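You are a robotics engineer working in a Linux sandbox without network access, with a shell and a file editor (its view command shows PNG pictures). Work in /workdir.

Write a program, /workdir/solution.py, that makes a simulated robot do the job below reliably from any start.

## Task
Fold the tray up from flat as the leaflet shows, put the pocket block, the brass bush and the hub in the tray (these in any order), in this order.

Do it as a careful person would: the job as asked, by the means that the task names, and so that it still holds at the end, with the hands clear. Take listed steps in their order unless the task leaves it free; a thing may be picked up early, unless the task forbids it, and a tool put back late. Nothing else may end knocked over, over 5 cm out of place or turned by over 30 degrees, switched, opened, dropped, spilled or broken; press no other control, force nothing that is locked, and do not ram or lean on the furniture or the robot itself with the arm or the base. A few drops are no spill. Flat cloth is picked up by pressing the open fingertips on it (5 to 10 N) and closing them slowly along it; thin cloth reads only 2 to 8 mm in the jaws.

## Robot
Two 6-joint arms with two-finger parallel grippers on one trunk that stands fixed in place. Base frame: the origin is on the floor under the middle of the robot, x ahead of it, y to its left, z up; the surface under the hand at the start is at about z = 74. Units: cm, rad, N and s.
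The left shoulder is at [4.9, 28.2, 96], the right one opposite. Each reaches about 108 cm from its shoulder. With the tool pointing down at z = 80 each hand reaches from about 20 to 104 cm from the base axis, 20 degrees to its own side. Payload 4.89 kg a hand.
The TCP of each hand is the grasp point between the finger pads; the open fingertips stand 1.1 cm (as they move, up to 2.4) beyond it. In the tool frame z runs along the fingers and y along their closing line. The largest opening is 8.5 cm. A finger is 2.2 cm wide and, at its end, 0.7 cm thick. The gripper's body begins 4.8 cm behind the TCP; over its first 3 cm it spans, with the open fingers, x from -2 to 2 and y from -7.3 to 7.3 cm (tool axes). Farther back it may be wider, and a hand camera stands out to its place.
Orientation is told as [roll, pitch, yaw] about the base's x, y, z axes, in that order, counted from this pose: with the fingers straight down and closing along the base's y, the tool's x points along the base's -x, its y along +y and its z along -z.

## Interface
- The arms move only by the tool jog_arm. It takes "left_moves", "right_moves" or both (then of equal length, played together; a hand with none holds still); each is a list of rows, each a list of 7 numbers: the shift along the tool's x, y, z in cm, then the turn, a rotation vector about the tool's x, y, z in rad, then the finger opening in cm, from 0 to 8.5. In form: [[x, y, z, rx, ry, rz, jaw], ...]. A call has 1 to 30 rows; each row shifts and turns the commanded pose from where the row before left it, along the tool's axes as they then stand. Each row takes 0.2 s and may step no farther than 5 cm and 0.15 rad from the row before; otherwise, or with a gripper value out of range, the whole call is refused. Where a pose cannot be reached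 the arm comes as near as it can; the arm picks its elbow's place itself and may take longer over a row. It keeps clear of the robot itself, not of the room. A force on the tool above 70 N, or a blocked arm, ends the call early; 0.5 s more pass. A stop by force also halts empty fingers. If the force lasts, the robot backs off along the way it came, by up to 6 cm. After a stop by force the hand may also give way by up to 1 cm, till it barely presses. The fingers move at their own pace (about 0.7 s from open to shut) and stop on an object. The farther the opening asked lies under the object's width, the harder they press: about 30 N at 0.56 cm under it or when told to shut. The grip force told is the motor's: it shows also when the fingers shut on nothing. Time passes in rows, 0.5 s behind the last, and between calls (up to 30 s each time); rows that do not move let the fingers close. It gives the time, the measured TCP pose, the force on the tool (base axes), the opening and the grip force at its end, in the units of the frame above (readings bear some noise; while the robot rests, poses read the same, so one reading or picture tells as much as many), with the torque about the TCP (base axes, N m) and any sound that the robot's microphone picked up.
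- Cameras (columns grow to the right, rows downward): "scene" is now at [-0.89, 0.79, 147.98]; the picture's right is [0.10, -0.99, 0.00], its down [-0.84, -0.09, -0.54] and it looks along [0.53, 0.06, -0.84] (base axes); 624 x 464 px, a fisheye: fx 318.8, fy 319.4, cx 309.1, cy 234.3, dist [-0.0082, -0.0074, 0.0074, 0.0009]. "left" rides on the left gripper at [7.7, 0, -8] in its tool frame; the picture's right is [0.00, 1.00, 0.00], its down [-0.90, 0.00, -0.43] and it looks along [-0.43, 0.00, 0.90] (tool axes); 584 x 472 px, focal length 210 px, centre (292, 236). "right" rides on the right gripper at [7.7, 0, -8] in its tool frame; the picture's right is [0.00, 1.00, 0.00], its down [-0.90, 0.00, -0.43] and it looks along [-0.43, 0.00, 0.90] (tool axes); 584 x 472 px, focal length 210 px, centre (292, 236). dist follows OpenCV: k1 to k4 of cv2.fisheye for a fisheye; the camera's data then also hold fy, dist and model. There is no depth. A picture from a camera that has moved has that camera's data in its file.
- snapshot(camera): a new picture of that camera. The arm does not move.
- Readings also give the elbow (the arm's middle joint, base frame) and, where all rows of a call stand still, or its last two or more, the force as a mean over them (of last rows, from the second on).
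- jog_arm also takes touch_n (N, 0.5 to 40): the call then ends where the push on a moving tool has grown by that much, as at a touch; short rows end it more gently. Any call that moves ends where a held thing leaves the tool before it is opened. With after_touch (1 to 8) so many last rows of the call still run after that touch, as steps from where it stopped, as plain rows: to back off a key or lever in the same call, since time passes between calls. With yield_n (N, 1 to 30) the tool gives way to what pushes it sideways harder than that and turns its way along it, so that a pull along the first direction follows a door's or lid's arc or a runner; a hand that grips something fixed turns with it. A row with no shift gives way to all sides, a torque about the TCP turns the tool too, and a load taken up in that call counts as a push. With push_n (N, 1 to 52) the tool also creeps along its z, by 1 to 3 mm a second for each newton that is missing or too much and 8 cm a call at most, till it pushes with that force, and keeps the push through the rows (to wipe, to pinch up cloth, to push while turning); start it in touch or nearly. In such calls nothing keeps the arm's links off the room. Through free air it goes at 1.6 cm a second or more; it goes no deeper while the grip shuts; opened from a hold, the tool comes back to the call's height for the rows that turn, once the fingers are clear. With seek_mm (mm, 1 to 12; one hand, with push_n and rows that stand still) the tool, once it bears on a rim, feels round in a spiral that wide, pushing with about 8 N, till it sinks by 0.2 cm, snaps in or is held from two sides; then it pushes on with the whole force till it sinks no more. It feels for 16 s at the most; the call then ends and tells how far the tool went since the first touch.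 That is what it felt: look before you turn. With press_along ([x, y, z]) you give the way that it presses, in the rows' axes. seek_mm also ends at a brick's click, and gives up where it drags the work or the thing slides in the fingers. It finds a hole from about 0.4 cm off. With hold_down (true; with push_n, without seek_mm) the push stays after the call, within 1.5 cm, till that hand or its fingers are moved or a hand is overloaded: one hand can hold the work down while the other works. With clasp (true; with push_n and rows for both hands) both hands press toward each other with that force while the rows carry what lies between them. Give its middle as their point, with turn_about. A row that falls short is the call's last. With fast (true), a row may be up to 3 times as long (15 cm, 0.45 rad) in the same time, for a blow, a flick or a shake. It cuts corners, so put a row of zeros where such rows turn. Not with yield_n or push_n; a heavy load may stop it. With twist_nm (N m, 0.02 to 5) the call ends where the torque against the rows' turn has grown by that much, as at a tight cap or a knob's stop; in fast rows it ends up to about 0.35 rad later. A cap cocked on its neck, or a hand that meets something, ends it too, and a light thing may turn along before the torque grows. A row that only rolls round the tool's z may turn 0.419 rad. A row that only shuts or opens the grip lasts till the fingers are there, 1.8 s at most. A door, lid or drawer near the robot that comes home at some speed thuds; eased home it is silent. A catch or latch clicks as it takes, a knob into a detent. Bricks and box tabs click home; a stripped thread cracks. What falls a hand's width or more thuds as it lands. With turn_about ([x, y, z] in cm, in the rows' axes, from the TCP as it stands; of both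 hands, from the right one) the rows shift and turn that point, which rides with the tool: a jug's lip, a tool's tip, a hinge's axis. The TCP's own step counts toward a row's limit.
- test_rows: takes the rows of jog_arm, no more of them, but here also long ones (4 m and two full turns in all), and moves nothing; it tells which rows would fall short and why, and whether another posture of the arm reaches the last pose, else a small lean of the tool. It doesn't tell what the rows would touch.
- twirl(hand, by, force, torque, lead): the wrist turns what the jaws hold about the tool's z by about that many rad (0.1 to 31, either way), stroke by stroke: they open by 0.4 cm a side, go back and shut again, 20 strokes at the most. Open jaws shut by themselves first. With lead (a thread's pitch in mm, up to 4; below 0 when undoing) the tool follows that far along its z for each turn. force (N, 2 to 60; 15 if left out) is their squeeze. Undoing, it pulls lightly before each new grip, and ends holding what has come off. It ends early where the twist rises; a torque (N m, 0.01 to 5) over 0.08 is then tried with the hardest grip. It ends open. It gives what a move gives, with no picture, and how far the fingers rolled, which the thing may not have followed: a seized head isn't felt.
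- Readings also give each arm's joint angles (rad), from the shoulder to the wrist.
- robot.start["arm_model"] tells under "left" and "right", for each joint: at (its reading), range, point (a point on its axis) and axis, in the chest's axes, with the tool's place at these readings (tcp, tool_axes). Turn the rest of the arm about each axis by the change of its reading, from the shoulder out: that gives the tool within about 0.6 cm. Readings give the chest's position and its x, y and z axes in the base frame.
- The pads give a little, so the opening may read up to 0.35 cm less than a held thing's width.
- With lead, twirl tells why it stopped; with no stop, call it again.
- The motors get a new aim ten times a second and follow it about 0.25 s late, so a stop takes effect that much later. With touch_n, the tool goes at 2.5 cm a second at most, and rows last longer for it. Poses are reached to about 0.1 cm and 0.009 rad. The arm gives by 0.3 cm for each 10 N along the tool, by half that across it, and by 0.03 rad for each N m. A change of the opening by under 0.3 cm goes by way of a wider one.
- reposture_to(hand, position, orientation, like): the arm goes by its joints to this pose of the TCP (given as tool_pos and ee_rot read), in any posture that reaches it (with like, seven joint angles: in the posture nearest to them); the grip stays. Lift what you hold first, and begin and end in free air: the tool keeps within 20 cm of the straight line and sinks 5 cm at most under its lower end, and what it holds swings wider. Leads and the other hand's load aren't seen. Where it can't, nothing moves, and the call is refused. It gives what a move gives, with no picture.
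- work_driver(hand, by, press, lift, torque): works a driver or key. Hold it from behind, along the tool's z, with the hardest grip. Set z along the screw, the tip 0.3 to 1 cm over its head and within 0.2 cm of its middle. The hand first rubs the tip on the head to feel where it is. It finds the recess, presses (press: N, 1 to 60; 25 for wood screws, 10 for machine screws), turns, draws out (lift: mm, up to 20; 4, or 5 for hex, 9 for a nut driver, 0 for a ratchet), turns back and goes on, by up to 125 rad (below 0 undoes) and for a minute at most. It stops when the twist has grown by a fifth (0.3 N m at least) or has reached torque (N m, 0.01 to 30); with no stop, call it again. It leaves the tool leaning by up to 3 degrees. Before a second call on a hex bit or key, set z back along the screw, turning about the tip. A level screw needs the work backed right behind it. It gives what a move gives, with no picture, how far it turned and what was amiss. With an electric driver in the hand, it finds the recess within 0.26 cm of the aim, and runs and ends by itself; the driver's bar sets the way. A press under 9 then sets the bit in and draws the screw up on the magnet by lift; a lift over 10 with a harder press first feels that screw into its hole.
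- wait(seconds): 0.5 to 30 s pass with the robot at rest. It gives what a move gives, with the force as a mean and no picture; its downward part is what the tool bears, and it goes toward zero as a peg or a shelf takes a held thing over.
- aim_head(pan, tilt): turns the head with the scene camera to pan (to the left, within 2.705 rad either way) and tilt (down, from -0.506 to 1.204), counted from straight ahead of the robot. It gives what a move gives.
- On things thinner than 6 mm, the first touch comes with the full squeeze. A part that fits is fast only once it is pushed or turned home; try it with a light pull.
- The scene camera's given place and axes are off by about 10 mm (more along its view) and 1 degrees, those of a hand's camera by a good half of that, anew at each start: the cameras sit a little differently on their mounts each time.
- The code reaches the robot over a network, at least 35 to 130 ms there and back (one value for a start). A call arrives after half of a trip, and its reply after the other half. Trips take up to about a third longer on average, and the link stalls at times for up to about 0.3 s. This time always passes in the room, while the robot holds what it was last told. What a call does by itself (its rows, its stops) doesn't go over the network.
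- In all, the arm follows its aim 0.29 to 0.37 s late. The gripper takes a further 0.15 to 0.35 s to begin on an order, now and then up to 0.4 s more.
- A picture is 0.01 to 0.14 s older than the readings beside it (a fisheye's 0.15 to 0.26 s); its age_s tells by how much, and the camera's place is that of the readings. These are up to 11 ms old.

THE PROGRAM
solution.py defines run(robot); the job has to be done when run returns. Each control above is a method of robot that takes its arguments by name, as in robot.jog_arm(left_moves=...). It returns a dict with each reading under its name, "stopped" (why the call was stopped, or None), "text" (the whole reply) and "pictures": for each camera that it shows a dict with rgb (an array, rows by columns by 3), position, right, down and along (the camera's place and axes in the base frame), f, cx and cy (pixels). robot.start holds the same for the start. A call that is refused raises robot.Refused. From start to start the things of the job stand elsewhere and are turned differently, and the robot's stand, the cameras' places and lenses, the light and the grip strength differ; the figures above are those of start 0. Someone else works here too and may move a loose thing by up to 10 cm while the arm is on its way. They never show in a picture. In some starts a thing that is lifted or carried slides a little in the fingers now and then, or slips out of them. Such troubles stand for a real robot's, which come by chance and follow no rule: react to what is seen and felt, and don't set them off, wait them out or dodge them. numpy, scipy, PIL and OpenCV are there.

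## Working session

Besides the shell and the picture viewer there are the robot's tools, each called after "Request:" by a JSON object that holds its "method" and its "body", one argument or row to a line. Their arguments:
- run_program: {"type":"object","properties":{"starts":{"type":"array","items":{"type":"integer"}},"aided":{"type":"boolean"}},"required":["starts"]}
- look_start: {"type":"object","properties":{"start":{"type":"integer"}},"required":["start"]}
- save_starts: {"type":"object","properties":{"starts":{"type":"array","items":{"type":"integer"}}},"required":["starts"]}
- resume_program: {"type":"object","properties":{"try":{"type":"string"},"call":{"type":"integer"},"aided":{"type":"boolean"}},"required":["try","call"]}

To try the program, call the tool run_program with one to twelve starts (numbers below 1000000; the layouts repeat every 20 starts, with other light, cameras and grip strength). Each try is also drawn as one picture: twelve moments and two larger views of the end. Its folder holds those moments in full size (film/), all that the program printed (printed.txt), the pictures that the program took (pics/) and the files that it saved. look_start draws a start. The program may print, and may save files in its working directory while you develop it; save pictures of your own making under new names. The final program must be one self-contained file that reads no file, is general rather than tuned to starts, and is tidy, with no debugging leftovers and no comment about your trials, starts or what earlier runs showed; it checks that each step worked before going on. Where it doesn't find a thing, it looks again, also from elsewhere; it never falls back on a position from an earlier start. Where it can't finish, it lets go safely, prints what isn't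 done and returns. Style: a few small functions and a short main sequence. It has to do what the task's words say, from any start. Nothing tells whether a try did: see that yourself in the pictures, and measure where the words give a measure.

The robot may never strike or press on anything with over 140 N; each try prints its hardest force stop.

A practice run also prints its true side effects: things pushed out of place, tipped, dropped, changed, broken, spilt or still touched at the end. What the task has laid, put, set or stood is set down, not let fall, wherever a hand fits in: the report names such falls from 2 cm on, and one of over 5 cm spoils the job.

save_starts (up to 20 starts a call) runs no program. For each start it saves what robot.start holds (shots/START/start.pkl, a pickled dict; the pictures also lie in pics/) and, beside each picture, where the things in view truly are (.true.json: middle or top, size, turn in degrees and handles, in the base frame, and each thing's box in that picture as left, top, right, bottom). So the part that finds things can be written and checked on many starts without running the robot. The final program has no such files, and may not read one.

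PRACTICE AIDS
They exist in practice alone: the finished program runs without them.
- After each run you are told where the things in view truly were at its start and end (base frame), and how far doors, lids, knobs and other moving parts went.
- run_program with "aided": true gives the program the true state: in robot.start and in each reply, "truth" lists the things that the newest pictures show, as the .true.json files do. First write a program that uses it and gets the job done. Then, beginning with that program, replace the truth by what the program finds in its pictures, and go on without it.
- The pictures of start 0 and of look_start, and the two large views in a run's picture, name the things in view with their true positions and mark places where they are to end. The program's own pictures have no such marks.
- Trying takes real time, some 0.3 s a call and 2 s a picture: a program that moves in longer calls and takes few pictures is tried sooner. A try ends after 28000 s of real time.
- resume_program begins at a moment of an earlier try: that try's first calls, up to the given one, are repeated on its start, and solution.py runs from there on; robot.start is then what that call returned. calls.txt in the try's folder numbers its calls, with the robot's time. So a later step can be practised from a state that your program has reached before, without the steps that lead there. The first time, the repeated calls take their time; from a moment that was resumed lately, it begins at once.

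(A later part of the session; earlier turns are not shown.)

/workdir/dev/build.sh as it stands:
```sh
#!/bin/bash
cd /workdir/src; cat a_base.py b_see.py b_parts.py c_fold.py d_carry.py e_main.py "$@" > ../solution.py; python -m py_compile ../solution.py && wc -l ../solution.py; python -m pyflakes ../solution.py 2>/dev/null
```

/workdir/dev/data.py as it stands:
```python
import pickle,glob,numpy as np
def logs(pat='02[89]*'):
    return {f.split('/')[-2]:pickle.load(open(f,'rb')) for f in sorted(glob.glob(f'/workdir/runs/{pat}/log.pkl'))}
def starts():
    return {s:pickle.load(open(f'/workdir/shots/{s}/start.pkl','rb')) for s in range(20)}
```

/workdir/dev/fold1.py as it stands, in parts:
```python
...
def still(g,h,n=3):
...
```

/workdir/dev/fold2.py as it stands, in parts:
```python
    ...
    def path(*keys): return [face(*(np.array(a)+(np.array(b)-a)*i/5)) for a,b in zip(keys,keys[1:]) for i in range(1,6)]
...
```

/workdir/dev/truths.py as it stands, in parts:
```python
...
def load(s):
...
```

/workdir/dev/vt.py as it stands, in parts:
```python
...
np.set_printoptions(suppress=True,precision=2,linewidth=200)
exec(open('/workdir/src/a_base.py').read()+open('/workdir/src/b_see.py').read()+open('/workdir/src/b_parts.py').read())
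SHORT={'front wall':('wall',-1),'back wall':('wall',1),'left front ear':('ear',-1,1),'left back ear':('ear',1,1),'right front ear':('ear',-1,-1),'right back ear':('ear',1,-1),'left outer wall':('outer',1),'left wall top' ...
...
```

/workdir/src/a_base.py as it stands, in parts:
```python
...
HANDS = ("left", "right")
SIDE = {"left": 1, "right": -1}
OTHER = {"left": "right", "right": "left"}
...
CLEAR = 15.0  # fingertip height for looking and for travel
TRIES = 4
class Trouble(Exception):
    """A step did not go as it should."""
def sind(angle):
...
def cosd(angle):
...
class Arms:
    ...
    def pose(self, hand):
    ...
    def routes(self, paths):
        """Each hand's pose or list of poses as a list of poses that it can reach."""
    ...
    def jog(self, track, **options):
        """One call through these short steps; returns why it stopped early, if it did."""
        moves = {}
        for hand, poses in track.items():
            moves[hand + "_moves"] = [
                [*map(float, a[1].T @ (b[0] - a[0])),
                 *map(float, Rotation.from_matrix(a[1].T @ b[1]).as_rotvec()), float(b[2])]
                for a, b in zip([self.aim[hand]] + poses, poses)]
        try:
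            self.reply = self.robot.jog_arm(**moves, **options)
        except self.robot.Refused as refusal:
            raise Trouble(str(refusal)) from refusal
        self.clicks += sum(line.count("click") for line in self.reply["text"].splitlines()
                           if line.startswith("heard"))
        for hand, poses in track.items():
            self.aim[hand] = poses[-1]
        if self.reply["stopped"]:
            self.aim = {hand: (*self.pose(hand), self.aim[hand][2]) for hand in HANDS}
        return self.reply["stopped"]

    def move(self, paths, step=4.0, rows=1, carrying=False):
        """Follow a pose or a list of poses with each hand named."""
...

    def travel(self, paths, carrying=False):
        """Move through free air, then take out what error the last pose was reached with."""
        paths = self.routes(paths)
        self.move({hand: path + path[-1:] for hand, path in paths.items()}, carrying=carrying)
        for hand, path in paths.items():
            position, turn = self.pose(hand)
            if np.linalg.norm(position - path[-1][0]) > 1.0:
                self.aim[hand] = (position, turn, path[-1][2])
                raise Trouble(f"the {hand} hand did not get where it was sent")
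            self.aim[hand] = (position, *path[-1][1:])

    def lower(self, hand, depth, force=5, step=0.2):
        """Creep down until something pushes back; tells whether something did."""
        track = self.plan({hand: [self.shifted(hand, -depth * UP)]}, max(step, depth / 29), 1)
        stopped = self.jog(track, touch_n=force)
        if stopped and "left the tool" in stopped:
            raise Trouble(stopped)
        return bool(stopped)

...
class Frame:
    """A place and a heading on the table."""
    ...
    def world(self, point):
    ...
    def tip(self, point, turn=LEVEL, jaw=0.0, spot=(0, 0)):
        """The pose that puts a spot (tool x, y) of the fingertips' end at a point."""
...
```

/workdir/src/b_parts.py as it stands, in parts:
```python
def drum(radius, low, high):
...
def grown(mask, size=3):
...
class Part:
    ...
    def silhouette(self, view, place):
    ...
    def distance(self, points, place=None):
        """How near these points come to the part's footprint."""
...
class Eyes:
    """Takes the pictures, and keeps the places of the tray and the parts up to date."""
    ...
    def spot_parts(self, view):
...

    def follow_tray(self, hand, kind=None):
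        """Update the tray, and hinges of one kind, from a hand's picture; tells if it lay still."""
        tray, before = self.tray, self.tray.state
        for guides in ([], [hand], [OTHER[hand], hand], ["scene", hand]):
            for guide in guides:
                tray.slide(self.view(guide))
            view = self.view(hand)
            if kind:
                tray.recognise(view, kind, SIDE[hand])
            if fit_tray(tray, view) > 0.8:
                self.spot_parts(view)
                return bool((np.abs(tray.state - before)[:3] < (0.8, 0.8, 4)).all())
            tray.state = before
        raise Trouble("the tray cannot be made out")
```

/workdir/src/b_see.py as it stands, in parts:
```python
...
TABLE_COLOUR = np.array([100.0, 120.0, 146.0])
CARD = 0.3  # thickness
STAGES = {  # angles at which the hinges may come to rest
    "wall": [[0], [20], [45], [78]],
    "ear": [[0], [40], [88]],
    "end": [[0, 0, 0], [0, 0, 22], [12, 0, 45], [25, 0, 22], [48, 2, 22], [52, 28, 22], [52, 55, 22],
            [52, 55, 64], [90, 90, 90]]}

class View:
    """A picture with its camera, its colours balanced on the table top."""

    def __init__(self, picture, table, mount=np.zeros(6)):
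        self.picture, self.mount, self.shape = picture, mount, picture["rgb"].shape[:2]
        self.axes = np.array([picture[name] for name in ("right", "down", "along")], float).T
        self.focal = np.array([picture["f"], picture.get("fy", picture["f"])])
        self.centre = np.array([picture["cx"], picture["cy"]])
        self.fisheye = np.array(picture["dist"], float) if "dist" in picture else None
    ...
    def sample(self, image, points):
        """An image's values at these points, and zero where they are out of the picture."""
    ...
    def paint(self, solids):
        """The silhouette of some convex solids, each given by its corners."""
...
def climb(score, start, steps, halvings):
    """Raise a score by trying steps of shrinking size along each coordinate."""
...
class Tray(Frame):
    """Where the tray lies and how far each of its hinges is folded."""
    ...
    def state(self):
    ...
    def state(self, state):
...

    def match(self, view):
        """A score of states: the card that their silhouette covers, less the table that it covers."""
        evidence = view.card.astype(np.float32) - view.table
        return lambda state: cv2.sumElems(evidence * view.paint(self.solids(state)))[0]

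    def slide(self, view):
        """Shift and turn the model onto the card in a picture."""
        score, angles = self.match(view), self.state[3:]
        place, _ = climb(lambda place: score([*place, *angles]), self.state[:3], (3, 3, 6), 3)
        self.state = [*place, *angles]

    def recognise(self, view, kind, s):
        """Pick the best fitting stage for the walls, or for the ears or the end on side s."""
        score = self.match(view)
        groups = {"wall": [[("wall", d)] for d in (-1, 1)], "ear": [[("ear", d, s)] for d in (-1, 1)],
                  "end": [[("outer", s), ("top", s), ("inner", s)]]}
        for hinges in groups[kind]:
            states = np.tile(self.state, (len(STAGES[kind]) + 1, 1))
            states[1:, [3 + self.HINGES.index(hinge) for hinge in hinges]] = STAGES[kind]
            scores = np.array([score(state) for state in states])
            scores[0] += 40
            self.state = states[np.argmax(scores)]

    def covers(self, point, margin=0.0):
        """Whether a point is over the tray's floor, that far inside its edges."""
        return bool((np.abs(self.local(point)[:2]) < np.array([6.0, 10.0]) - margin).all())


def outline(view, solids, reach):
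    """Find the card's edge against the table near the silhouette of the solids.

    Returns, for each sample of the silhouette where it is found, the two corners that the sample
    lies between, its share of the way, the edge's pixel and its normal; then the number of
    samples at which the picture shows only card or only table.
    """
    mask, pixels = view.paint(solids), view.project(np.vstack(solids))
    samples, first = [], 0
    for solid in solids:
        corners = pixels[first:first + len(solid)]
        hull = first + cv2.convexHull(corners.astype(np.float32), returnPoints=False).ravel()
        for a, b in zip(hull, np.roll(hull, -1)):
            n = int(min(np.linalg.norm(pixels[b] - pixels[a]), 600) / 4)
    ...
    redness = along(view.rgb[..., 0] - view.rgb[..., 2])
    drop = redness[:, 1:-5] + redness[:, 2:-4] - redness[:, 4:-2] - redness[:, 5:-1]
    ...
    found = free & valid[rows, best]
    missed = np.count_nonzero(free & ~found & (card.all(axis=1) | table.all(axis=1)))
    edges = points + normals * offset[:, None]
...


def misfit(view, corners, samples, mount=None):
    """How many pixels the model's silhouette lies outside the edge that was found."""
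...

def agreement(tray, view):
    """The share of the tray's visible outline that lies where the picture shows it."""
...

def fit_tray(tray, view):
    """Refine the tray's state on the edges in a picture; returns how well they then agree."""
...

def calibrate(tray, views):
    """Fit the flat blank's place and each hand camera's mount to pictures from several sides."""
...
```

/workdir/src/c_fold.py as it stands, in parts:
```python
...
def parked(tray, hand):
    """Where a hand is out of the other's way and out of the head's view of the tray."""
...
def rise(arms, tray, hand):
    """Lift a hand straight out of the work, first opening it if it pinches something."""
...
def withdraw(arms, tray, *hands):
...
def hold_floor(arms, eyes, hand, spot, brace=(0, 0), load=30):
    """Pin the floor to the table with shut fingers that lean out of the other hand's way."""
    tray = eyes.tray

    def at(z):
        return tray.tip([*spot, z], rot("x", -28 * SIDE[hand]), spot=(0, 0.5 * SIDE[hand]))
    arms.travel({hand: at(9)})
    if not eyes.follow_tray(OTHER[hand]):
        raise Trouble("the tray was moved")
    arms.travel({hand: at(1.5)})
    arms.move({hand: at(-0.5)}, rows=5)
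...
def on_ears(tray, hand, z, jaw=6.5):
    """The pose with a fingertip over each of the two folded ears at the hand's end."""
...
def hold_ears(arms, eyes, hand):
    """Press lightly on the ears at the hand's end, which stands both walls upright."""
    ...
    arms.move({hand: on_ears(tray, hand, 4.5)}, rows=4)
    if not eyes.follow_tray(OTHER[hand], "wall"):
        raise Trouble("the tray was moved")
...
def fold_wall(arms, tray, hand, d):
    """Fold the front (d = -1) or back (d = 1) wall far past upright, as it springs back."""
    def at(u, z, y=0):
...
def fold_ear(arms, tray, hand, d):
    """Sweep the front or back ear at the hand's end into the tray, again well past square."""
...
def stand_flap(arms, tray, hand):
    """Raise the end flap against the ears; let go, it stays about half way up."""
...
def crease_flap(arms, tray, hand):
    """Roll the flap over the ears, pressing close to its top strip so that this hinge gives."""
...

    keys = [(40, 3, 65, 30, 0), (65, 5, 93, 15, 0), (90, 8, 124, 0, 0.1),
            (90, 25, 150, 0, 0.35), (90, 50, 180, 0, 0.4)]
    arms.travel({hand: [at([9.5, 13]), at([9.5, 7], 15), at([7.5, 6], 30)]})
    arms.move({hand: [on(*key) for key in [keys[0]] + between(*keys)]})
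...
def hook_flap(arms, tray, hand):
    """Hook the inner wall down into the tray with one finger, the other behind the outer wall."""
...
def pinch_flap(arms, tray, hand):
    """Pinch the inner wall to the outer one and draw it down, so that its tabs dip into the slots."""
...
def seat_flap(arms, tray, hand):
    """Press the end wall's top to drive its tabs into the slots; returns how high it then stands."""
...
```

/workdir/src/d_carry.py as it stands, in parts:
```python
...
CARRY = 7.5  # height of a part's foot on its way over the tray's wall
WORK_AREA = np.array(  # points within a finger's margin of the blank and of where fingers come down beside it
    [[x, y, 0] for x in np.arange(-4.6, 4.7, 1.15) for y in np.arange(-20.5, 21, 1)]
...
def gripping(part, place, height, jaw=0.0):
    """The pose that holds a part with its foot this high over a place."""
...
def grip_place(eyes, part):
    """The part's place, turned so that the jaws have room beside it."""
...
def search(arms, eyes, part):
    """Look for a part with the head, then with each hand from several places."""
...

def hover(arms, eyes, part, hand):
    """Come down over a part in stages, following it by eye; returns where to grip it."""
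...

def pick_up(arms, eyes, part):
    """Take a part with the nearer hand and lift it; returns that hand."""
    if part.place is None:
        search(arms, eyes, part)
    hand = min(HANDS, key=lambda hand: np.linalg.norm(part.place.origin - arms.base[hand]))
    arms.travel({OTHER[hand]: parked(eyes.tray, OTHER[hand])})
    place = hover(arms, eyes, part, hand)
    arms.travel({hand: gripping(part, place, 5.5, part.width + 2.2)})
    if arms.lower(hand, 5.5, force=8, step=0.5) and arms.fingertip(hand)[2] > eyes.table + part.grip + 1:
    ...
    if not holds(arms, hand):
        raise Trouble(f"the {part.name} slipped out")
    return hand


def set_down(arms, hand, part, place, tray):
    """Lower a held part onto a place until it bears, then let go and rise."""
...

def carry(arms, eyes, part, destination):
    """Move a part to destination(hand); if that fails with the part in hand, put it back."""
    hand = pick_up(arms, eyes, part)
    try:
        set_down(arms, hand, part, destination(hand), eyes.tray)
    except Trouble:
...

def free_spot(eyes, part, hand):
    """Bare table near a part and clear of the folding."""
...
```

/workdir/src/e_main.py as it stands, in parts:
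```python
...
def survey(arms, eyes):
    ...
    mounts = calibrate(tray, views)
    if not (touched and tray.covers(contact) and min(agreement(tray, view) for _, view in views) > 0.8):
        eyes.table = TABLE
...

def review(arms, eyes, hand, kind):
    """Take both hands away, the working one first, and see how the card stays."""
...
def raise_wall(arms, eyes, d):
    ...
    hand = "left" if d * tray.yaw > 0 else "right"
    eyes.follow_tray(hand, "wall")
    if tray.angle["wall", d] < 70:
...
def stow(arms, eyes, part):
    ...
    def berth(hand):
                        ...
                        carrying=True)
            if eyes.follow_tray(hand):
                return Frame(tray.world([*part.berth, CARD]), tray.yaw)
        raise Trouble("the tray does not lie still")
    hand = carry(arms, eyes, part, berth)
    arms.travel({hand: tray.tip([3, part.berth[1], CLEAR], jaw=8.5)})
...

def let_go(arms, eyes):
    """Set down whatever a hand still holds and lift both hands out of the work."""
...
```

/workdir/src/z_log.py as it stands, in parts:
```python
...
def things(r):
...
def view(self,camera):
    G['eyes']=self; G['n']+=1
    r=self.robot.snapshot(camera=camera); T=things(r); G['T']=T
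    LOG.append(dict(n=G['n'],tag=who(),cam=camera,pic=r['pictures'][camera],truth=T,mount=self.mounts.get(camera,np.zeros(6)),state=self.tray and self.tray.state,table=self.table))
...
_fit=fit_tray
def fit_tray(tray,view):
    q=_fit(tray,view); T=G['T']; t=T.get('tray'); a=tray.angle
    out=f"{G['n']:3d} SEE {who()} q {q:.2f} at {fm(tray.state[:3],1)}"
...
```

View /workdir/mine/m.png

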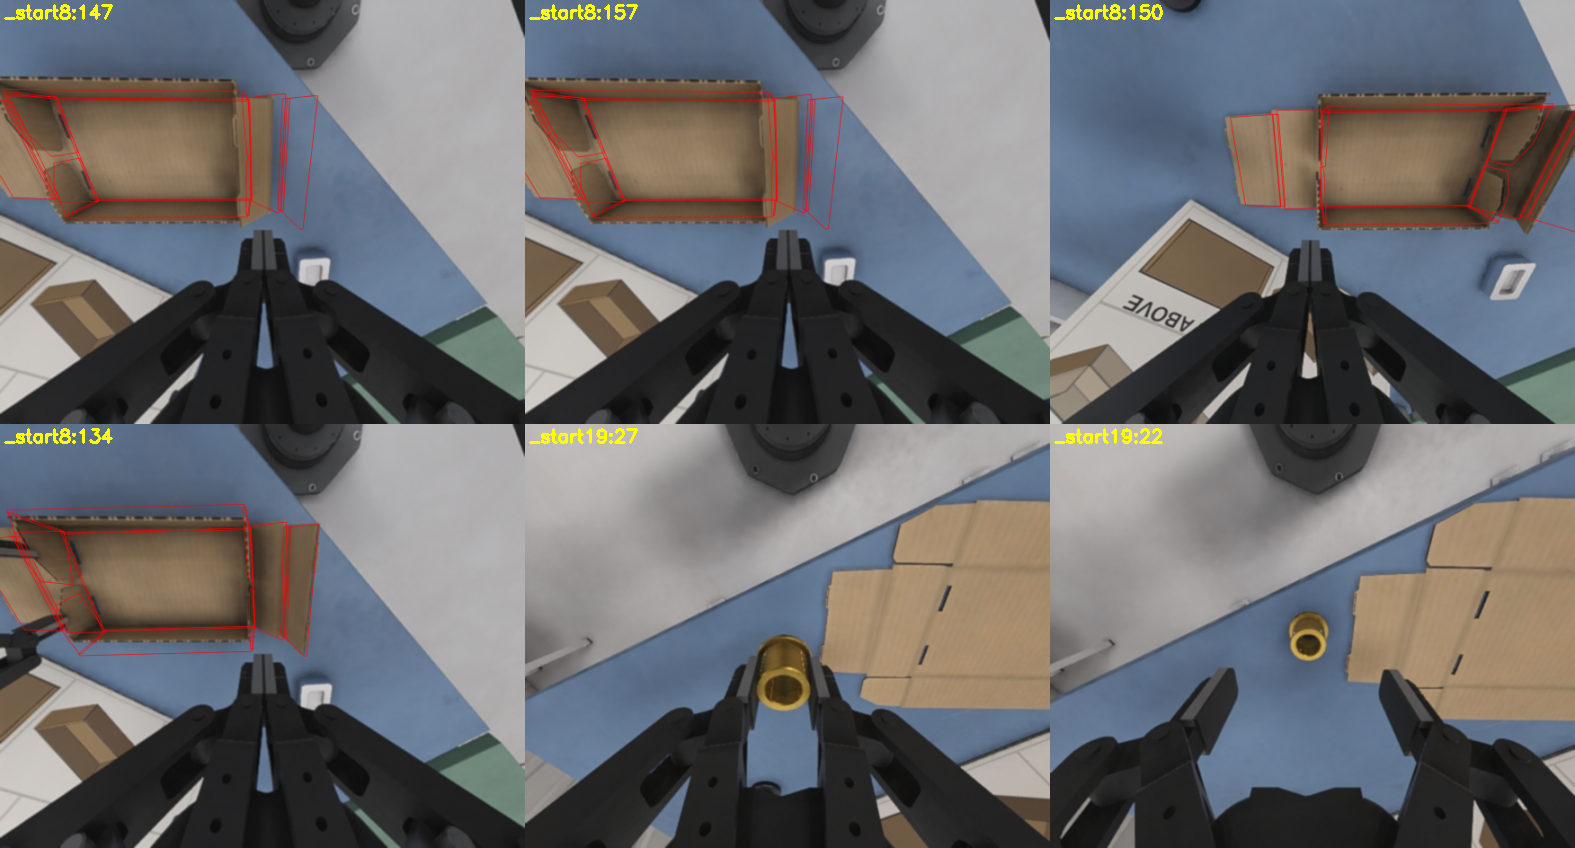

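```bash
cd /workdir && python - <<'EOF'
s=open('src/a_base.py').read()
s=s.replace('''        for hand, poses in track.items():
            self.aim[hand] = poses[-1]
        if self.reply["stopped"]:
            self.aim = {hand: (*self.pose(hand), self.aim[hand][2]) for hand in HANDS}
        return self.reply["stopped"]
''','''        self.aim.update({hand: poses[-1] for hand, poses in track.items()})
        for hand in HANDS:
            if self.reply["stopped"] or f"{hand} hand out of reach" in self.reply["text"]:
                self.aim[hand] = (*self.pose(hand), self.aim[hand][2])
        return self.reply["stopped"]
''')
old=s[s.index('    def travel('):s.index('    def lower(')]
s=s.replace(old,'''    def travel(self, paths, carrying=False):
        """Move through free air, then take out what error the last pose was reached with."""
        paths = self.routes(paths)
        for slack in (0.6, 2.0):
            self.move({hand: path + path[-1:] for hand, path in paths.items()}, carrying=carrying)
            for hand in paths:
                self.aim[hand] = (self.pose(hand)[0], *self.aim[hand][1:])
            paths = {hand: path[-1:] for hand, path in paths.items()
                     if np.linalg.norm(self.aim[hand][0] - path[-1][0]) > slack}
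            if not paths:
                return
        raise Trouble("a hand did not get where it was sent")

''')
open('src/a_base.py','w').write(s)

s=open('src/b_see.py').read()
s=s.replace('"wall": [[0], [20], [45], [78]],','"wall": [[0], [20], [45], [78], [90]],')
old=s[s.index('    def slide('):s.index('    def recognise(')]
s=s.replace(old,'''    def slide(self, view, far=False):
        """Shift and turn the model onto the card in a picture, from nearby or from farther off."""
        match, angles = self.match(view), self.state[3:]

        def score(place):
            return match([*place, *angles])
        shifts = np.arange(-9, 10, 3) if far else [0]
        start = max((self.state[:3] + [x, y, 0] for x in shifts for y in shifts), key=score)
        self.state = [*climb(score, start, (2, 2, 6), 3)[0], *angles]

''')
open('src/b_see.py','w').write(s)

s=open('src/b_parts.py').read()
old=s[s.index('    def follow_tray('):]
s=s.replace(old,'''    def follow_tray(self, hand, kind="wall"):
        """Update the tray, its walls and hinges of one kind from a hand's picture; tells if it lay still."""
        tray, before = self.tray, self.tray.state
        for guides in ([], [hand], [OTHER[hand]], ["scene", hand]):
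            for guide in guides:
                tray.slide(self.view(guide), far=True)
            view = self.view(hand)
            for _ in range(2):
                for hinges in (kind, "wall"):
                    tray.recognise(view, hinges, SIDE[hand])
                if fit_tray(tray, view) > 0.8:
                    self.spot_parts(view)
                    return bool((np.abs(tray.state - before)[:3] < (0.8, 0.8, 4)).all())
                tray.slide(view)
            tray.state = before
        raise Trouble("the tray cannot be made out")
''')
open('src/b_parts.py','w').write(s)

s=open('src/c_fold.py').read()
s=s.replace('eyes.follow_tray(OTHER[hand], "wall")','eyes.follow_tray(OTHER[hand])')
s=s.replace('''keys = [(40, 3, 65, 30, 0), (65, 5, 93, 15, 0),''','''keys = [(40, 3, 65, 22, 0), (65, 5, 93, 10, 0),''').replace("at([9.5, 7], 15), at([7.5, 6], 30)]","at([9.5, 7], 10), at([7.5, 6], 22)]")
open('src/c_fold.py','w').write(s)

s=open('src/d_carry.py').read()
old=s[s.index('def hover('):s.index('def pick_up(')]
s=s.replace(old,'''def hover(arms, eyes, part, hand, lowest):
    """Come down over a part in stages, following it by eye; returns the last picture of it."""
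    height = HOVER
    for _ in range(3 * TRIES):
        place = grip_place(eyes, part)
        arms.travel({hand: gripping(part, place, height, 8.5)})
        view = eyes.view(hand)
        seen = part.spot(view, eyes.table, least=0.6)
        if not seen or np.linalg.norm(part.place.origin - place.origin) > 1.5:
            rise(arms, eyes.tray, hand)
            height = HOVER
            if not seen:
                search(arms, eyes, part)
        elif height > lowest:
            height = lowest
        else:
            return view
    raise Trouble(f"the {part.name} cannot be followed")


def choose_hand(arms, eyes, part):
    """The hand nearer to a part; the other gets out of the way."""
    if part.place is None:
        search(arms, eyes, part)
    hand = min(HANDS, key=lambda hand: np.linalg.norm(part.place.origin - arms.base[hand]))
    arms.travel({OTHER[hand]: parked(eyes.tray, OTHER[hand])})
    return hand


''')
s=s.replace('''def pick_up(arms, eyes, part):
    """Take a part with the nearer hand and lift it; returns that hand."""
    if part.place is None:
        search(arms, eyes, part)
    hand = min(HANDS, key=lambda hand: np.linalg.norm(part.place.origin - arms.base[hand]))
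    arms.travel({OTHER[hand]: parked(eyes.tray, OTHER[hand])})
    place = hover(arms, eyes, part, hand)
''','''def pick_up(arms, eyes, part, hand):
    hover(arms, eyes, part, hand, 6)
    place = grip_place(eyes, part)
''').replace('''        raise Trouble(f"the {part.name} slipped out")
    return hand
''','''        raise Trouble(f"the {part.name} slipped out")
''')
s=s.replace('''def carry(arms, eyes, part, destination):
    """Move a part to destination(hand); if that fails with the part in hand, put it back."""
    hand = pick_up(arms, eyes, part)
    try:
        set_down(arms, hand, part, destination(hand), eyes.tray)''','''def carry(arms, eyes, part, hand, destination):
    """Move a part to destination(); if that fails with the part in hand, put it back."""
    pick_up(arms, eyes, part, hand)
    try:
        set_down(arms, hand, part, destination(), eyes.tray)''').replace('''        raise
    return hand
''','''        raise
''')
old=s[s.index('def free_spot('):]
s=s.replace(old,'''def free_spot(eyes, part, view):
    """Bare table near a part and clear of the folding."""
    work = eyes.tray.world(WORK_AREA)
    bare = view.table | (grown(part.silhouette(view, part.place), 11) > 0)
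    for margin in (2, 1):
        around = np.vstack([drum(share * (part.half.max() + margin), 0, 0) for share in (0.3, 0.65, 1)])
        for shift in np.vstack([drum(radius, 0, 0)[::2] for radius in (3, 4.5, 6, 8, 10, 13)]):
            place = Frame(part.place.origin + shift, part.place.yaw)
            if part.distance(work, place) > 3 and view.sample(bare, place.world(around)).all():
                return place
    raise Trouble(f"there is no room to move the {part.name} aside")


def make_room(arms, eyes):
    """Move aside any part that lies where the fingers or the card have to pass."""
    for part in eyes.parts:
        if part.place and part.distance(eyes.tray.world(WORK_AREA)) < 1.5:
            hand = choose_hand(arms, eyes, part)
            spot = free_spot(eyes, part, hover(arms, eyes, part, hand, HOVER))
            carry(arms, eyes, part, hand, lambda: spot)
            withdraw(arms, eyes.tray, *HANDS)
''')
s=s.replace('''WORK_AREA = np''','''HOVER = 11.0  # height for a first look at a part
WORK_AREA = np''',1)
open('src/d_carry.py','w').write(s)

s=open('src/e_main.py').read()
s=s.replace('''    tray = eyes.tray

    def berth(hand):''','''    tray, hand = eyes.tray, choose_hand(arms, eyes, part)

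    def berth():''').replace("    hand = carry(arms, eyes, part, berth)","    carry(arms, eyes, part, hand, berth)")
s=s.replace('eyes.follow_tray(hand, "wall")','eyes.follow_tray(hand)')
open('src/e_main.py','w').write(s)
EOF
cat dev/v3.py; grep -n "slide(" src/*.py
```

```text
exec(open('/workdir/dev/vt.py').read())
KIND=dict(wall='wall',ears='ear',stood='end',creased='end',tucked='end',seated='end')
rng=np.random.default_rng(1)
for run,log in logs(sys.argv[1]).items():
    v=View(log[0]['pic'],74); tr=find_blank(v,74); print(run)
    views=[(e['cam'],View(e['pic'],74)) for e in log if e['tag'] in ('v1','v2')]
    m=calibrate(tr,views); print(' cal',[round(agreement(tr,v),2) for _,v in views])
    for e in log:
        if e['tag'] in ('scene','v1','v2','v3','end'): continue
        v=View(e['pic'],74,m[e['cam']]); s=SIDE[e['cam']]
        if e['tag'] in KIND: tr.recognise(v,KIND[e['tag']],s)
        q=fit_tray(tr,v); good=tr.state; out=''
        for r in (1.5,3,6,10,10):
            a=rng.uniform(0,360); st=good.copy(); st[:3]+=[r*cosd(a),r*sind(a),rng.uniform(-2.5,2.5)*r]; tr.state=st
            q0=fit_tray(tr,v); e0=np.abs(tr.state-good)[:2].max(); tr.state=st
            tr.slide(v); q1=fit_tray(tr,v); e1=np.abs(tr.state-good)[:2].max()
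            out+=f' | {q0:.2f}/{e0:.1f} {q1:.2f}/{e1:.1f}'
        tr.state=good; print(f"  {e['tag']:8s}{q:.2f}",out)
src/b_parts.py:115:                tray.slide(self.view(guide), far=True)
src/b_parts.py:123:                tray.slide(view)
src/b_see.py:161:    def slide(self, view, far=False):
src/b_see.py:294:        tray.slide(view)
src/e_main.py:17:    tray.slide(eyes.view("left"))
src/e_main.py:31:    tray.slide(views[-1][1])
```

```bash
cd /workdir && cat > dev/v4.py <<'EOF'
# follow_tray on logged pictures, from the logged prior state and from shifted ones
exec(open('/workdir/dev/vt.py').read())
import pickle,glob,multiprocessing as mp
cv2.setNumThreads(1)
def job(a):
    run,e=a; rng=np.random.default_rng(e['n']); eyes=Eyes(None); eyes.table=e['table']; eyes.spot_parts=lambda v:None
    v=View(e['pic'],e['table'],e['mount']); eyes.view=lambda c:v
    kind='end' if 'lock_end' in e['tag'] or 'raise_end' in e['tag'] else 'ear' if 'ears' in e['tag'] and 'hold' not in e['tag'] else 'wall'
    if 'hold_' in e['tag'] or 'stow' in e['tag']: kind='wall'
    out=[]; t=e['truth'].get('tray')
    for r in (0,3,6,10):
        eyes.tray=tr=Tray([0,0,e['table']],0); st=e['state'].copy(); ang=rng.uniform(0,360); st[:3]+=[r*cosd(ang),r*sind(ang),rng.uniform(-2,2)*r]; tr.state=st
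        t0=time.time()
        try: eyes.follow_tray(e['cam'],kind); ok=True
        except Trouble: ok=False
        out.append((ok,np.linalg.norm(tr.origin[:2]-t['centre'][:2]) if ok and t else np.nan,time.time()-t0))
    return run,e['n'],e['tag'],out
if __name__=='__main__':
    J=[(f.split('/')[-2],e) for f in sorted(glob.glob(f'/workdir/runs/{sys.argv[1]}*/log.pkl')) for e in pickle.load(open(f,'rb')) if 'follow_tray' in e['tag'] and e['cam']!='scene' and e['mount'].any()]
    J=J[::int(sys.argv[2])]
    R=mp.Pool().map(job,J,2)
    for k,r in enumerate((0,3,6,10)):
        o=np.array([x[3][k] for x in R],float); print(r,len(o),'ok',o[:,0].mean().round(2),'err',np.nanpercentile(o[:,1],[50,95,100]),'t',np.percentile(o[:,2],[50,100]),[(x[0][9:],x[1],round(x[3][k][1],1)) for x in R if not x[3][k][0] or x[3][k][1]>0.4][:14])
EOF
time python dev/v4.py 032 3
```

```text
0 67 ok 0.97 err [0.08 0.21 0.51] t [0.28 4.91] [('8', 165, np.float64(0.5)), ('8', 169, nan), ('8', 172, nan)]
3 67 ok 0.96 err [0.1  1.79 3.11] t [0.79 4.07] [('12', 144, np.float64(3.1)), ('12', 266, np.float64(1.8)), ('13', 70, np.float64(1.4)), ('13', 86, np.float64(1.1)), ('7', 70, np.float64(1.1)), ('7', 86, np.float64(1.2)), ('7', 209, np.float64(2.3)), ('7', 247, np.float64(1.7)), ('7', 272, np.float64(1.6)), ('7', 353, np.float64(2.6)), ('7', 423, np.float64(1.4)), ('8', 39, nan), ('8', 65, np.float64(1.1)), ('8', 150, np.float64(1.1))]
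6 67 ok 0.93 err [0.11 1.53 2.01] t [1.05 6.05] [('12', 39, nan), ('12', 65, np.float64(0.9)), ('12', 144, np.float64(2.0)), ('12', 266, np.float64(2.0)), ('13', 62, np.float64(1.6)), ('13', 133, np.float64(0.5)), ('13', 164, np.float64(1.7)), ('7', 86, np.float64(1.0)), ('7', 353, nan), ('8', 154, nan), ('8', 161, np.float64(0.8)), ('8', 165, nan), ('8', 169, nan), ('8', 172, np.float64(0.6))]
10 67 ok 0.93 err [0.1  1.65 6.45] t [1.06 5.77] [('12', 144, np.float64(2.1)), ('13', 126, np.float64(0.6)), ('13', 164, np.float64(6.4)), ('7', 105, np.float64(0.5)), ('7', 164, np.float64(1.7)), ('7', 336, nan), ('7', 353, np.float64(2.5)), ('8', 39, nan), ('8', 65, np.float64(0.7)), ('8', 147, np.float64(0.8)), ('8', 154, nan), ('8', 158, nan), ('8', 161, np.float64(0.9)), ('8', 165, nan)]
real	2m21.231s
user	4m25.454s
sys	0m0.575s
```

```bash
cd /workdir && cp -r src dev/src_v2 && python - <<'EOF'
s=open('src/b_see.py').read()
old=s[s.index('STAGES = {'):s.index('class View:')]
s=s.replace(old,'''STAGES = {  # angles at which the hinges of a group may come to rest
    "wall": [[0], [20], [45], [78], [90]],
    "ear": [[0], [40], [88]],
    "outer": [[0, 0, 0], [0, 0, 22], [12, 0, 45], [25, 0, 22], [48, 2, 22], [52, 28, 22], [52, 55, 22],
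              [52, 55, 64], [90, 90, 90]]}
WALLS = [[("wall", d)] for d in (-1, 1)]
EARS = {hand: [[("ear", d, s)] for d in (-1, 1)] for hand, s in SIDE.items()}
ENDS = {hand: [[("outer", s), ("top", s), ("inner", s)]] for hand, s in SIDE.items()}
ALL_GROUPS = WALLS + sum(EARS.values(), []) + sum(ENDS.values(), [])


''')
old=s[s.index('    def match('):s.index('    def covers(')]
s=s.replace(old,'''    def match(self, views):
        """A score of states: the card that their silhouette covers, less the table that it covers."""
        evidence = [view.card.astype(np.float32) - view.table for view in views]

        def score(state):
            solids = self.solids(state)
            return sum(cv2.sumElems(image * view.paint(solids))[0] for image, view in zip(evidence, views))
        return score

    def slide(self, views, far=False):
        """Shift and turn the model onto the card in some pictures, from nearby or from farther off."""
        match, angles = self.match(views), self.state[3:]

        def score(place):
            return match([*place, *angles])
        shifts = np.arange(-9, 10, 3) if far else [0]
        start = max((self.state[:3] + [x, y, 0] for x in shifts for y in shifts), key=score)
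        self.state = [*climb(score, start, (2, 2, 6), 3)[0], *angles]

    def recognise(self, views, groups):
        """Give each of these groups of hinges its best fitting stage, unless it fits as well as it is."""
        score = self.match(views)
        for hinges in groups:
            stages = STAGES[hinges[0][0]]
            states = np.tile(self.state, (len(stages) + 1, 1))
            states[1:, [3 + self.HINGES.index(hinge) for hinge in hinges]] = stages
            scores = np.array([score(state) for state in states])
            scores[0] += 40
            self.state = states[np.argmax(scores)]

''')
s=s.replace('''    that the sample''','''    that the sample''')
s=s.replace('''edge's pixel and its normal; then the number of
    samples at which''','''edge's pixel and its normal; then the normals of the
    samples at which''')
s=s.replace("missed = np.count_nonzero(free & ~found & (card.all(axis=1) | table.all(axis=1)))","missed = normals[free & ~found & (card.all(axis=1) | table.all(axis=1))]")
old=s[s.index('def agreement('):s.index('def calibrate(')]
s=s.replace(old,'''def agreement(tray, views):
    """The share of the outline that lies where the pictures show it, the worse of its two directions."""
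    solids, good, normals = tray.solids(tray.state), [], []
    for view in views:
        samples, missed = outline(view, solids, 3)
        good += [*(np.abs(misfit(view, np.vstack(solids), samples)) < 1.8), *[False] * len(missed)]
        normals += [*samples[4], *missed]
    if sum(good) < 50:
        return 0.0
    good, level = np.array(good), np.abs(normals)[:, 0] > 0.7
    return min((good[part].sum() + 3) / (part.sum() + 3) for part in (level, ~level))


def fit_tray(tray, views, groups):
    """Refine the tray's state on the edges in some pictures; returns how well they then agree."""
    tray.recognise(views, groups)
    start = tray.state
    settled = (start[3:] < 3) | (start[3:] > 84)
    doubt = np.array([1.0, 1.0, 2.0, *np.where(settled, 1.0, 5.0)])
    for reach in (10, 5, 3):
        found = [(view, outline(view, tray.solids(tray.state), reach)[0]) for view in views]

        def errors(state):
            corners = np.vstack(tray.solids(state))
            pixels = [0.5 * misfit(view, corners, samples) for view, samples in found]
            return np.concatenate(pixels + [(state - start) / doubt])
        tray.state = least_squares(errors, tray.state, loss="soft_l1", f_scale=0.5, x_scale=doubt, max_nfev=8).x
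    return agreement(tray, views)


''')
s=s.replace("tray.slide(view)\n        filled = tray.match(view)(","tray.slide([view])\n        filled = tray.match([view])(")
open('src/b_see.py','w').write(s)

s=open('src/b_parts.py').read()
old=s[s.index('    def follow_tray('):]
s=s.replace(old,'''    def check_tray(self, hand, groups=()):
        """Follow the tray and some of its hinges in one hand's picture; it must lie about where it did."""
        tray, before, view = self.tray, self.tray.state, self.view(hand)
        if fit_tray(tray, [view], [*groups, *WALLS]) < AGREED or np.abs(tray.state - before)[:2].max() > 1.2:
            tray.state = before
            raise Trouble("the tray is not as it was")

    def find_tray(self, groups=()):
        """Update the tray and the parts from both hands' pictures, even if the tray has been moved."""
        tray, before = self.tray, self.tray.state
        views = [self.view(hand) for hand in HANDS]
        for view in views:
            self.spot_parts(view)
        if fit_tray(tray, views, [*groups, *WALLS]) > AGREED:
            return
        for by_head in (False, True):
            tray.state = before
            tray.slide([self.view("scene")] if by_head else views, far=True)
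            for hinges in (groups, ALL_GROUPS, ALL_GROUPS):
                tray.slide(views)
                if fit_tray(tray, views, [*hinges, *WALLS]) > AGREED:
                    return
        tray.state = before
        raise Trouble("the tray cannot be made out")
''')
open('src/b_parts.py','w').write(s)
s=open('src/b_see.py').read()
s=s.replace('CARD = 0.3  # thickness\n','CARD = 0.3  # thickness\nAGREED = 0.75  # the share of the outline that has to fit\n')
open('src/b_see.py','w').write(s)
EOF
cat > dev/v4.py <<'EOF'
# check_tray on logged pictures, from the logged prior state and from shifted ones
exec(open('/workdir/dev/vt.py').read())
import pickle,glob,multiprocessing as mp
cv2.setNumThreads(1)
def job(a):
    run,e=a; rng=np.random.default_rng(e['n'])
    v=View(e['pic'],e['table'],e['mount']); g=[]
    if ('lock_end' in e['tag'] or 'raise_end' in e['tag']) and 'hold_' not in e['tag']: g=ENDS[e['cam']]
    if 'turn_in' in e['tag'] and 'hold_' not in e['tag']: g=EARS[e['cam']]
    out=[]; t=e['truth'].get('tray')
    for r in (0,1,2,3,6):
        tr=Tray([0,0,e['table']],0); st=e['state'].copy(); ang=rng.uniform(0,360); st[:3]+=[r*cosd(ang),r*sind(ang),rng.uniform(-1,1)*r]; tr.state=st
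        q=fit_tray(tr,[v],[*g,*WALLS])
        out.append((q,np.linalg.norm(tr.origin[:2]-t['centre'][:2]) if t else np.nan))
    return run,e['n'],e['tag'],out
if __name__=='__main__':
    J=[(f.split('/')[-2],e) for f in sorted(glob.glob(f'/workdir/runs/{sys.argv[1]}*/log.pkl')) for e in pickle.load(open(f,'rb')) if ('follow_tray' in e['tag'] or 'check_tray' in e['tag']) and e['cam']!='scene' and e['mount'].any() and not ('t8' in f and e['n']>147)]
    R=mp.Pool().map(job,J[::int(sys.argv[2])],2)
    print('low q unshifted',[(x[0][9:],x[1],x[2][-26:],round(x[3][0][0],2),round(x[3][0][1],2)) for x in R if x[3][0][0]<0.86])
    o=np.array([y for x in R for y in x[3]])
    print('right',np.nanpercentile(o[o[:,1]<0.35,0],[0,2,10,50]),'wrong',np.nanpercentile(o[o[:,1]>0.5,0],[50,90,98,100]))
    print([(x[0][9:],x[1],k,round(y[0],2),round(y[1],1)) for x in R for k,y in enumerate(x[3]) if y[0]>0.72 and y[1]>0.45])
EOF
time python dev/v4.py 032 1 | sed 's/np.float64//g'
```

```text
low q unshifted [('12', 42, 'all/hold_floor/follow_tray', (0.85), (0.05)), ('12', 47, 'all/hold_floor/follow_tray', (0.85), (0.07)), ('12', 62, 'se_wall/review/follow_tray', (0.83), (0.11)), ('12', 86, 'ars/hold_floor/follow_tray', (0.83), (0.06)), ('12', 91, 'ars/hold_floor/follow_tray', (0.85), (0.05)), ('12', 133, '_end/hold_ears/follow_tray', (0.84), (0.12)), ('12', 236, 'end/hold_floor/follow_tray', (0.86), (0.08)), ('13', 47, 'all/hold_floor/follow_tray', (0.85), (0.1)), ('13', 132, '_end/hold_ears/follow_tray', (0.83), (0.05)), ('13', 133, '_end/hold_ears/follow_tray', (0.83), (0.04)), ('13', 134, '_end/hold_ears/follow_tray', (0.83), (0.05)), ('7', 315, '_end/raise_end/follow_tray', (0.86), (0.2)), ('7', 336, 'ise_end/review/follow_tray', (0.8), (0.21)), ('7', 338, 'end/hold_floor/follow_tray',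 (0.8), (0.21)), ('7', 343, 'end/hold_floor/follow_tray', (0.79), (0.29)), ('8', 134, '_end/hold_ears/follow_tray', (0.84), (0.07))]
right [0.45 0.62 0.8  0.94] wrong [0.11 0.65 0.82 0.9 ]
[('12', 62, 1, (0.83), (0.7)), ('12', 65, 2, (0.88), (1.0)), ('12', 70, 1, (0.76), (1.0)), ('12', 83, 2, (0.78), (0.9)), ('12', 86, 2, (0.8), (0.9)), ('12', 91, 1, (0.72), (0.8)), ('12', 112, 1, (0.77), (0.9)), ('12', 128, 1, (0.73), (1.0)), ('12', 246, 4, (0.81), (5.4)), ('13', 40, 3, (0.82), (0.6)), ('13', 65, 2, (0.8), (0.9)), ('13', 70, 1, (0.78), (0.8)), ('13', 83, 2, (0.77), (0.8)), ('13', 86, 2, (0.88), (0.9)), ('13', 91, 3, (0.88), (0.9)), ('13', 104, 2, (0.79), (0.9)), ('7', 65, 1, (0.76), (0.5)), ('7', 65, 2, (0.82), (0.8)), ('7', 86, 2, (0.89), (1.1)), ('7', 104, 2, (0.78), (1.3)), ('7', 107, 2, (0.8), (0.9)), ('7', 128, 1, (0.72), (1.2)), ('7', 209, 3, (0.9), (1.8)), ('8', 47, 3, (0.74), (1.8)), ('8', 63, 2, (0.84), (0.7)), ('8', 70, 3, (0.76), (0.9)), ('8', 84, 2, (0.77), (0.9)), ('8', 84, 3, (0.75), (1.7)), ('8', 86, 1, (0.76), (1.1)), ('8', 107, 1, (0.86), (0.9)), ('8', 107, 2, (0.75), (1.3)), ('8', 112, 2, (0.74), (0.9)), ('8', 128, 2, (0.73), (0.8)), ('8', 147, 2, (0.86), (0.9))]
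real	2m36.064s
user	5m4.883s
sys	0m2.277s
```

```bash
cd /workdir && python - <<'EOF'
s=open('src/b_see.py').read()
s=s.replace('AGREED = 0.75  # the share of the outline that has to fit\n','')
s=s.replace('''edge's pixel and its normal; then the normals of the
    samples at which''','''edge's pixel and its normal; then the number of
    samples at which''')
s=s.replace("missed = normals[free & ~found & (card.all(axis=1) | table.all(axis=1))]","missed = np.count_nonzero(free & ~found & (card.all(axis=1) | table.all(axis=1)))")
old=s[s.index('def agreement('):s.index('def fit_tray(')]
s=s.replace(old,'''def agreement(tray, views):
    """The share of the tray's visible outline that lies where the pictures show it."""
    solids, good, total = tray.solids(tray.state), 0, 0
    for view in views:
        samples, missed = outline(view, solids, 3)
        good += np.count_nonzero(np.abs(misfit(view, np.vstack(solids), samples)) < 1.8)
        total += len(samples[0]) + missed
    return good / max(total, 80)


''')
s=s.replace('def fit_tray(tray, views, groups):','def fit_tray(tray, views):').replace("    tray.recognise(views, groups)\n    start = tray.state","    start = tray.state")
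open('src/b_see.py','w').write(s)
s=open('src/b_parts.py').read()
old=s[s.index('    def check_tray('):]
s=s.replace(old,'''    def follow_tray(self, hands, groups=()):
        """Update the tray, its walls and these hinges from hand pictures; tells if it lay still."""
        tray, before, fits = self.tray, self.tray.state, []
        views = [self.view(hand) for hand in hands]
        groups = [*groups, *WALLS]
        for guide, hinges in ((None, groups), (None, []), ("hands", []), ("hands", groups), ("head", ALL_GROUPS)):
            best = max(fits, default=[0])[0]
            if best > (0.85 if guide == "head" else 0.95):
                break
            tray.state = before
            if guide:
                tray.slide(views if guide == "hands" else [self.view("scene")], far=True)
                tray.recognise(views, hinges)
                tray.slide(views)
            tray.recognise(views, hinges)
            fits.append((fit_tray(tray, views), list(tray.state)))
        best, state = max(fits)
        tray.state = state if best > 0.8 else before
        if best <= 0.8:
            raise Trouble("the tray cannot be made out")
        for view in views:
            self.spot_parts(view)
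        return bool((np.abs(tray.state - before)[:3] < (1, 1, 4)).all())
''')
open('src/b_parts.py','w').write(s)
EOF
cat > dev/v4.py <<'EOF'
# follow_tray on logged pictures, from the logged prior state and from shifted ones
exec(open('/workdir/dev/vt.py').read())
import pickle,glob,multiprocessing as mp
cv2.setNumThreads(1)
def job(a):
    run,e=a; rng=np.random.default_rng(e['n']); eyes=Eyes(None); eyes.table=e['table']; eyes.spot_parts=lambda v:None
    v=View(e['pic'],e['table'],e['mount']); eyes.view=lambda c:v; g=[]
    if ('lock_end' in e['tag'] or 'raise_end' in e['tag']) and 'hold_' not in e['tag']: g=ENDS[e['cam']]
    if 'turn_in' in e['tag'] and 'hold_' not in e['tag']: g=EARS[e['cam']]
    out=[]; t=e['truth'].get('tray')
    for r in (0,1.2,3,9):
        eyes.tray=tr=Tray([0,0,e['table']],0); st=e['state'].copy(); ang=rng.uniform(0,360); st[:3]+=[r*cosd(ang),r*sind(ang),rng.uniform(-2,2)*r]; tr.state=st
        t0=time.time()
        try: eyes.follow_tray([e['cam']],g); ok=True
        except Trouble: ok=False
        out.append((ok,np.linalg.norm(tr.origin[:2]-t['centre'][:2]) if ok and t else np.nan,time.time()-t0,agreement(tr,[v])))
    return run,e['n'],e['tag'],out
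if __name__=='__main__':
    J=[(f.split('/')[-2],e) for f in sorted(glob.glob(f'/workdir/runs/{sys.argv[1]}*/log.pkl')) for e in pickle.load(open(f,'rb')) if 'follow_tray' in e['tag'] and e['cam']!='scene' and e['mount'].any() and not ('t8' in f and e['n']>147)]
    R=mp.Pool().map(job,J[::int(sys.argv[2])],2)
    for k,r in enumerate((0,1.2,3,9)):
        o=np.array([x[3][k] for x in R],float); print(r,len(o),'ok',o[:,0].mean().round(2),'err',np.nanpercentile(o[:,1],[50,95,100]),'t',np.percentile(o[:,2],[50,100]),[(x[0][9:],x[1],round(x[3][k][1],1),round(x[3][k][3],2)) for x in R if not x[3][k][0] or x[3][k][1]>0.4][:14])
EOF
time python dev/v4.py 032 2 | sed 's/np.float64//g'
```

```text
0 89 ok 1.0 err [0.08 0.23 0.29] t [0.26 1.8 ] []
1.2 89 ok 1.0 err [0.08 0.24 2.94] t [0.34 2.02] [('12', 246, (2.8), (0.85)), ('13', 264, (2.9), (0.92))]
3 89 ok 0.97 err [0.09 1.45 2.69] t [1.11 3.14] [('12', 144, (1.9), (0.85)), ('12', 246, (2.7), (0.84)), ('13', 39, nan, (0.02)), ('13', 164, (2.2), (0.92)), ('15', 44, nan, (0.02)), ('7', 39, nan, (0.03)), ('7', 126, (0.6), (0.87)), ('7', 164, (1.8), (0.94)), ('7', 372, (1.7), (0.9))]
9 89 ok 0.94 err [0.08 1.84 2.69] t [1.08 2.74] [('12', 144, (1.9), (0.86)), ('12', 246, (2.0), (0.84)), ('13', 39, nan, (0.02)), ('13', 164, (2.1), (0.88)), ('13', 264, (2.7), (0.92)), ('15', 44, nan, (0.0)), ('7', 39, nan, (0.01)), ('7', 126, nan, (0.01)), ('7', 164, (1.6), (0.95)), ('7', 372, (1.9), (0.91)), ('8', 39, nan, (0.0))]
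real	2m32.202s
user	4m59.549s
sys	0m1.296s
```

```bash
cd /workdir && python - <<'EOF'
s=open('src/b_parts.py').read()
s+='''
    def check_tray(self, hand, groups=()):
        """The same from one hand's picture, while the other hand counts on the tray lying still."""
        before = self.tray.state
        if not self.follow_tray([hand], groups):
            self.tray.state = before
            raise Trouble("the tray was moved")
'''
open('src/b_parts.py','w').write(s)
s=open('src/c_fold.py').read()
s=s.replace('''    if not eyes.follow_tray(OTHER[hand]):
        raise Trouble("the tray was moved")
''','''    eyes.check_tray(OTHER[hand])
''')
open('src/c_fold.py','w').write(s)
s=open('src/e_main.py').read()
s=s.replace('tray.slide(eyes.view("left"))','tray.slide([eyes.view(hand) for hand in HANDS], far=True)').replace("tray.slide(views[-1][1])","tray.slide([view for _, view in views[-2:]])").replace("agreement(tray, view) for","agreement(tray, [view]) for")
old=s[s.index('def review('):s.index('def let_go(')]
s=s.replace(old,'''def review(arms, eyes, hand, groups):
    """Take both hands away, the working one first, and see how these hinges stay."""
    withdraw(arms, eyes.tray, hand)
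    withdraw(arms, eyes.tray, OTHER[hand])
    eyes.follow_tray(HANDS, groups)


def raise_wall(arms, eyes, d):
    tray = eyes.tray
    hand = "left" if d * tray.yaw > 0 else "right"
    if tray.angle["wall", d] < 70:
        make_room(arms, eyes)
        hold_floor(arms, eyes, OTHER[hand], (-3 * d, -SIDE[hand]), brace=(6 * d, 0))
        fold_wall(arms, tray, hand, d)
        review(arms, eyes, hand, [])
    return tray.angle["wall", d] >= 70


def turn_in_ears(arms, eyes, hand):
    tray, s = eyes.tray, SIDE[hand]

    def open_ears():
        return [d for d in (-1, 1) if tray.angle["ear", d, s] < 70]
    if open_ears():
        make_room(arms, eyes)
        hold_floor(arms, eyes, OTHER[hand], (0, -2.5 * s), load=20)
        for d in open_ears():
            fold_ear(arms, tray, hand, d)
        review(arms, eyes, hand, EARS[hand])
    return not open_ears()


def raise_end(arms, eyes, hand):
    tray, s = eyes.tray, SIDE[hand]
    if tray.angle["outer", s] < 38:
        make_room(arms, eyes)
        hold_floor(arms, eyes, OTHER[hand], (0, -2.5 * s), brace=(0, 4 * s))
        stand_flap(arms, tray, hand)
        review(arms, eyes, hand, ENDS[hand])
    return tray.angle["outer", s] >= 38


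def lock_end(arms, eyes, hand):
    tray, s, helper = eyes.tray, SIDE[hand], OTHER[hand]
    if not raise_end(arms, eyes, hand):
        return False
    walls_loose = tray.angle["outer", -s] < 80
    if walls_loose:
        hold_ears(arms, eyes, helper)
    else:
        hold_floor(arms, eyes, helper, (0, -2.5 * s), brace=(0, 4 * s))
    if tray.angle["top", s] < 40:
        crease_flap(arms, tray, hand)
        withdraw(arms, tray, hand)
        eyes.check_tray(hand, ENDS[hand])
        if tray.angle["top", s] < 40:
            return False
    arms.clicks = 0
    hook_flap(arms, tray, hand)
    if walls_loose:  # a wall pressed past upright would get under the end's top strip and prop it up
        arms.move({helper: on_ears(tray, helper, 5.1)}, rows=3)
    pinch_flap(arms, tray, hand)
    withdraw(arms, tray, hand)
    eyes.check_tray(hand, ENDS[hand])
    if tray.angle["outer", s] < 80:
        return False
    height = seat_flap(arms, tray, hand)
    locked = arms.clicks >= 2 or height < 5.42
    if locked and walls_loose:
        arms.move({helper: on_ears(tray, helper, 4.4)}, rows=5)
    review(arms, eyes, hand, ENDS[hand])
    return locked and tray.angle["outer", s] > 80


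def stow(arms, eyes, part):
    tray, hand = eyes.tray, choose_hand(arms, eyes, part)

    def berth():
        for _ in range(TRIES):
            arms.travel({hand: gripping(part, Frame(tray.world([*part.berth, CARD]), tray.yaw), CARRY)},
                        carrying=True)
            if eyes.follow_tray([hand]):
                return Frame(tray.world([*part.berth, CARD]), tray.yaw)
        raise Trouble("the tray does not lie still")
    carry(arms, eyes, part, hand, berth)
    arms.travel({hand: tray.tip([3, part.berth[1], CLEAR], jaw=8.5)})
    return part.spot(eyes.view(hand), eyes.table, least=0.6) and tray.covers(part.place.origin, margin=1.2)


''')
s=s.replace('''                withdraw(arms, eyes.tray, *HANDS)
            if step(''','''                withdraw(arms, eyes.tray, *HANDS)
                eyes.follow_tray(HANDS, ALL_GROUPS)
            if step(''')
open('src/e_main.py','w').write(s)
s=open('src/z_log.py').read()
s=s.replace("def fit_tray(tray,view):\n    q=_fit(tray,view); T=G['T']","def fit_tray(tray,view):\n    q=_fit(tray,view); T=G['T']")
s=s.replace("r=self.robot.snapshot(camera=camera); T=things(r); G['T']=T","r=self.robot.snapshot(camera=camera); T=things(r); G['T']={**G['T'],**T} if G.get('last')==G['n']-1 else T; G['last']=G['n']")
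open('src/z_log.py','w').write(s)
EOF
dev/build.sh z_log.py; python - <<'EOF'
import sys; sys.path.insert(0,'/workdir/dev')
from truths import load
for s in range(20):
    T=load(s); t=T['tray']; print(s,[round(x) for x in t['centre'][:2]],round((t['yaw']+180)%180-90),[[round(x) for x in T[k]['centre'][:2]] for k in ('pocket block','hub','brass bush')])
EOF
```

```text
1238 ../solution.py
0 [63, 7] -17 [[64, 34], [63, -21], [76, -10]]
1 [54, 12] -25 [[65, 43], [73, -17], [47, -31]]
2 [59, 5] -25 [[60, 41], [68, -23], [67, -32]]
3 [61, -8] -23 [[73, 23], [56, -41], [56, -32]]
4 [58, -4] 2 [[58, 30], [54, -32], [42, -29]]
5 [66, -10] -33 [[83, 15], [70, -34], [62, -41]]
6 [50, 0] 3 [[50, 51], [81, -22], [62, -29]]
7 [42, 0] -22 [[50, 29], [60, -35], [47, -44]]
8 [52, 11] 42 [[53, 39], [56, -19], [61, -29]]
9 [59, -4] -26 [[47, 23], [53, -34], [60, -43]]
10 [69, 9] 31 [[78, 32], [55, -16], [64, -41]]
11 [48, -3] 15 [[65, 29], [65, -28], [69, -20]]
12 [52, 8] -38 [[51, 40], [57, -33], [72, -31]]
13 [64, -28] -26 [[68, 23], [80, -39], [69, -56]]
14 [57, 0] -46 [[60, 34], [61, -23], [59, -33]]
15 [50, -5] -17 [[46, 35], [37, -26], [49, -39]]
16 [63, -2] -2 [[63, 34], [53, -32], [68, -26]]
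17 [64, 2] 6 [[72, 30], [88, -32], [66, -27]]
18 [64, -15] -12 [[64, 20], [59, -41], [48, -27]]
19 [56, 1] -26 [[66, 35], [72, -39], [44, -22]]
```

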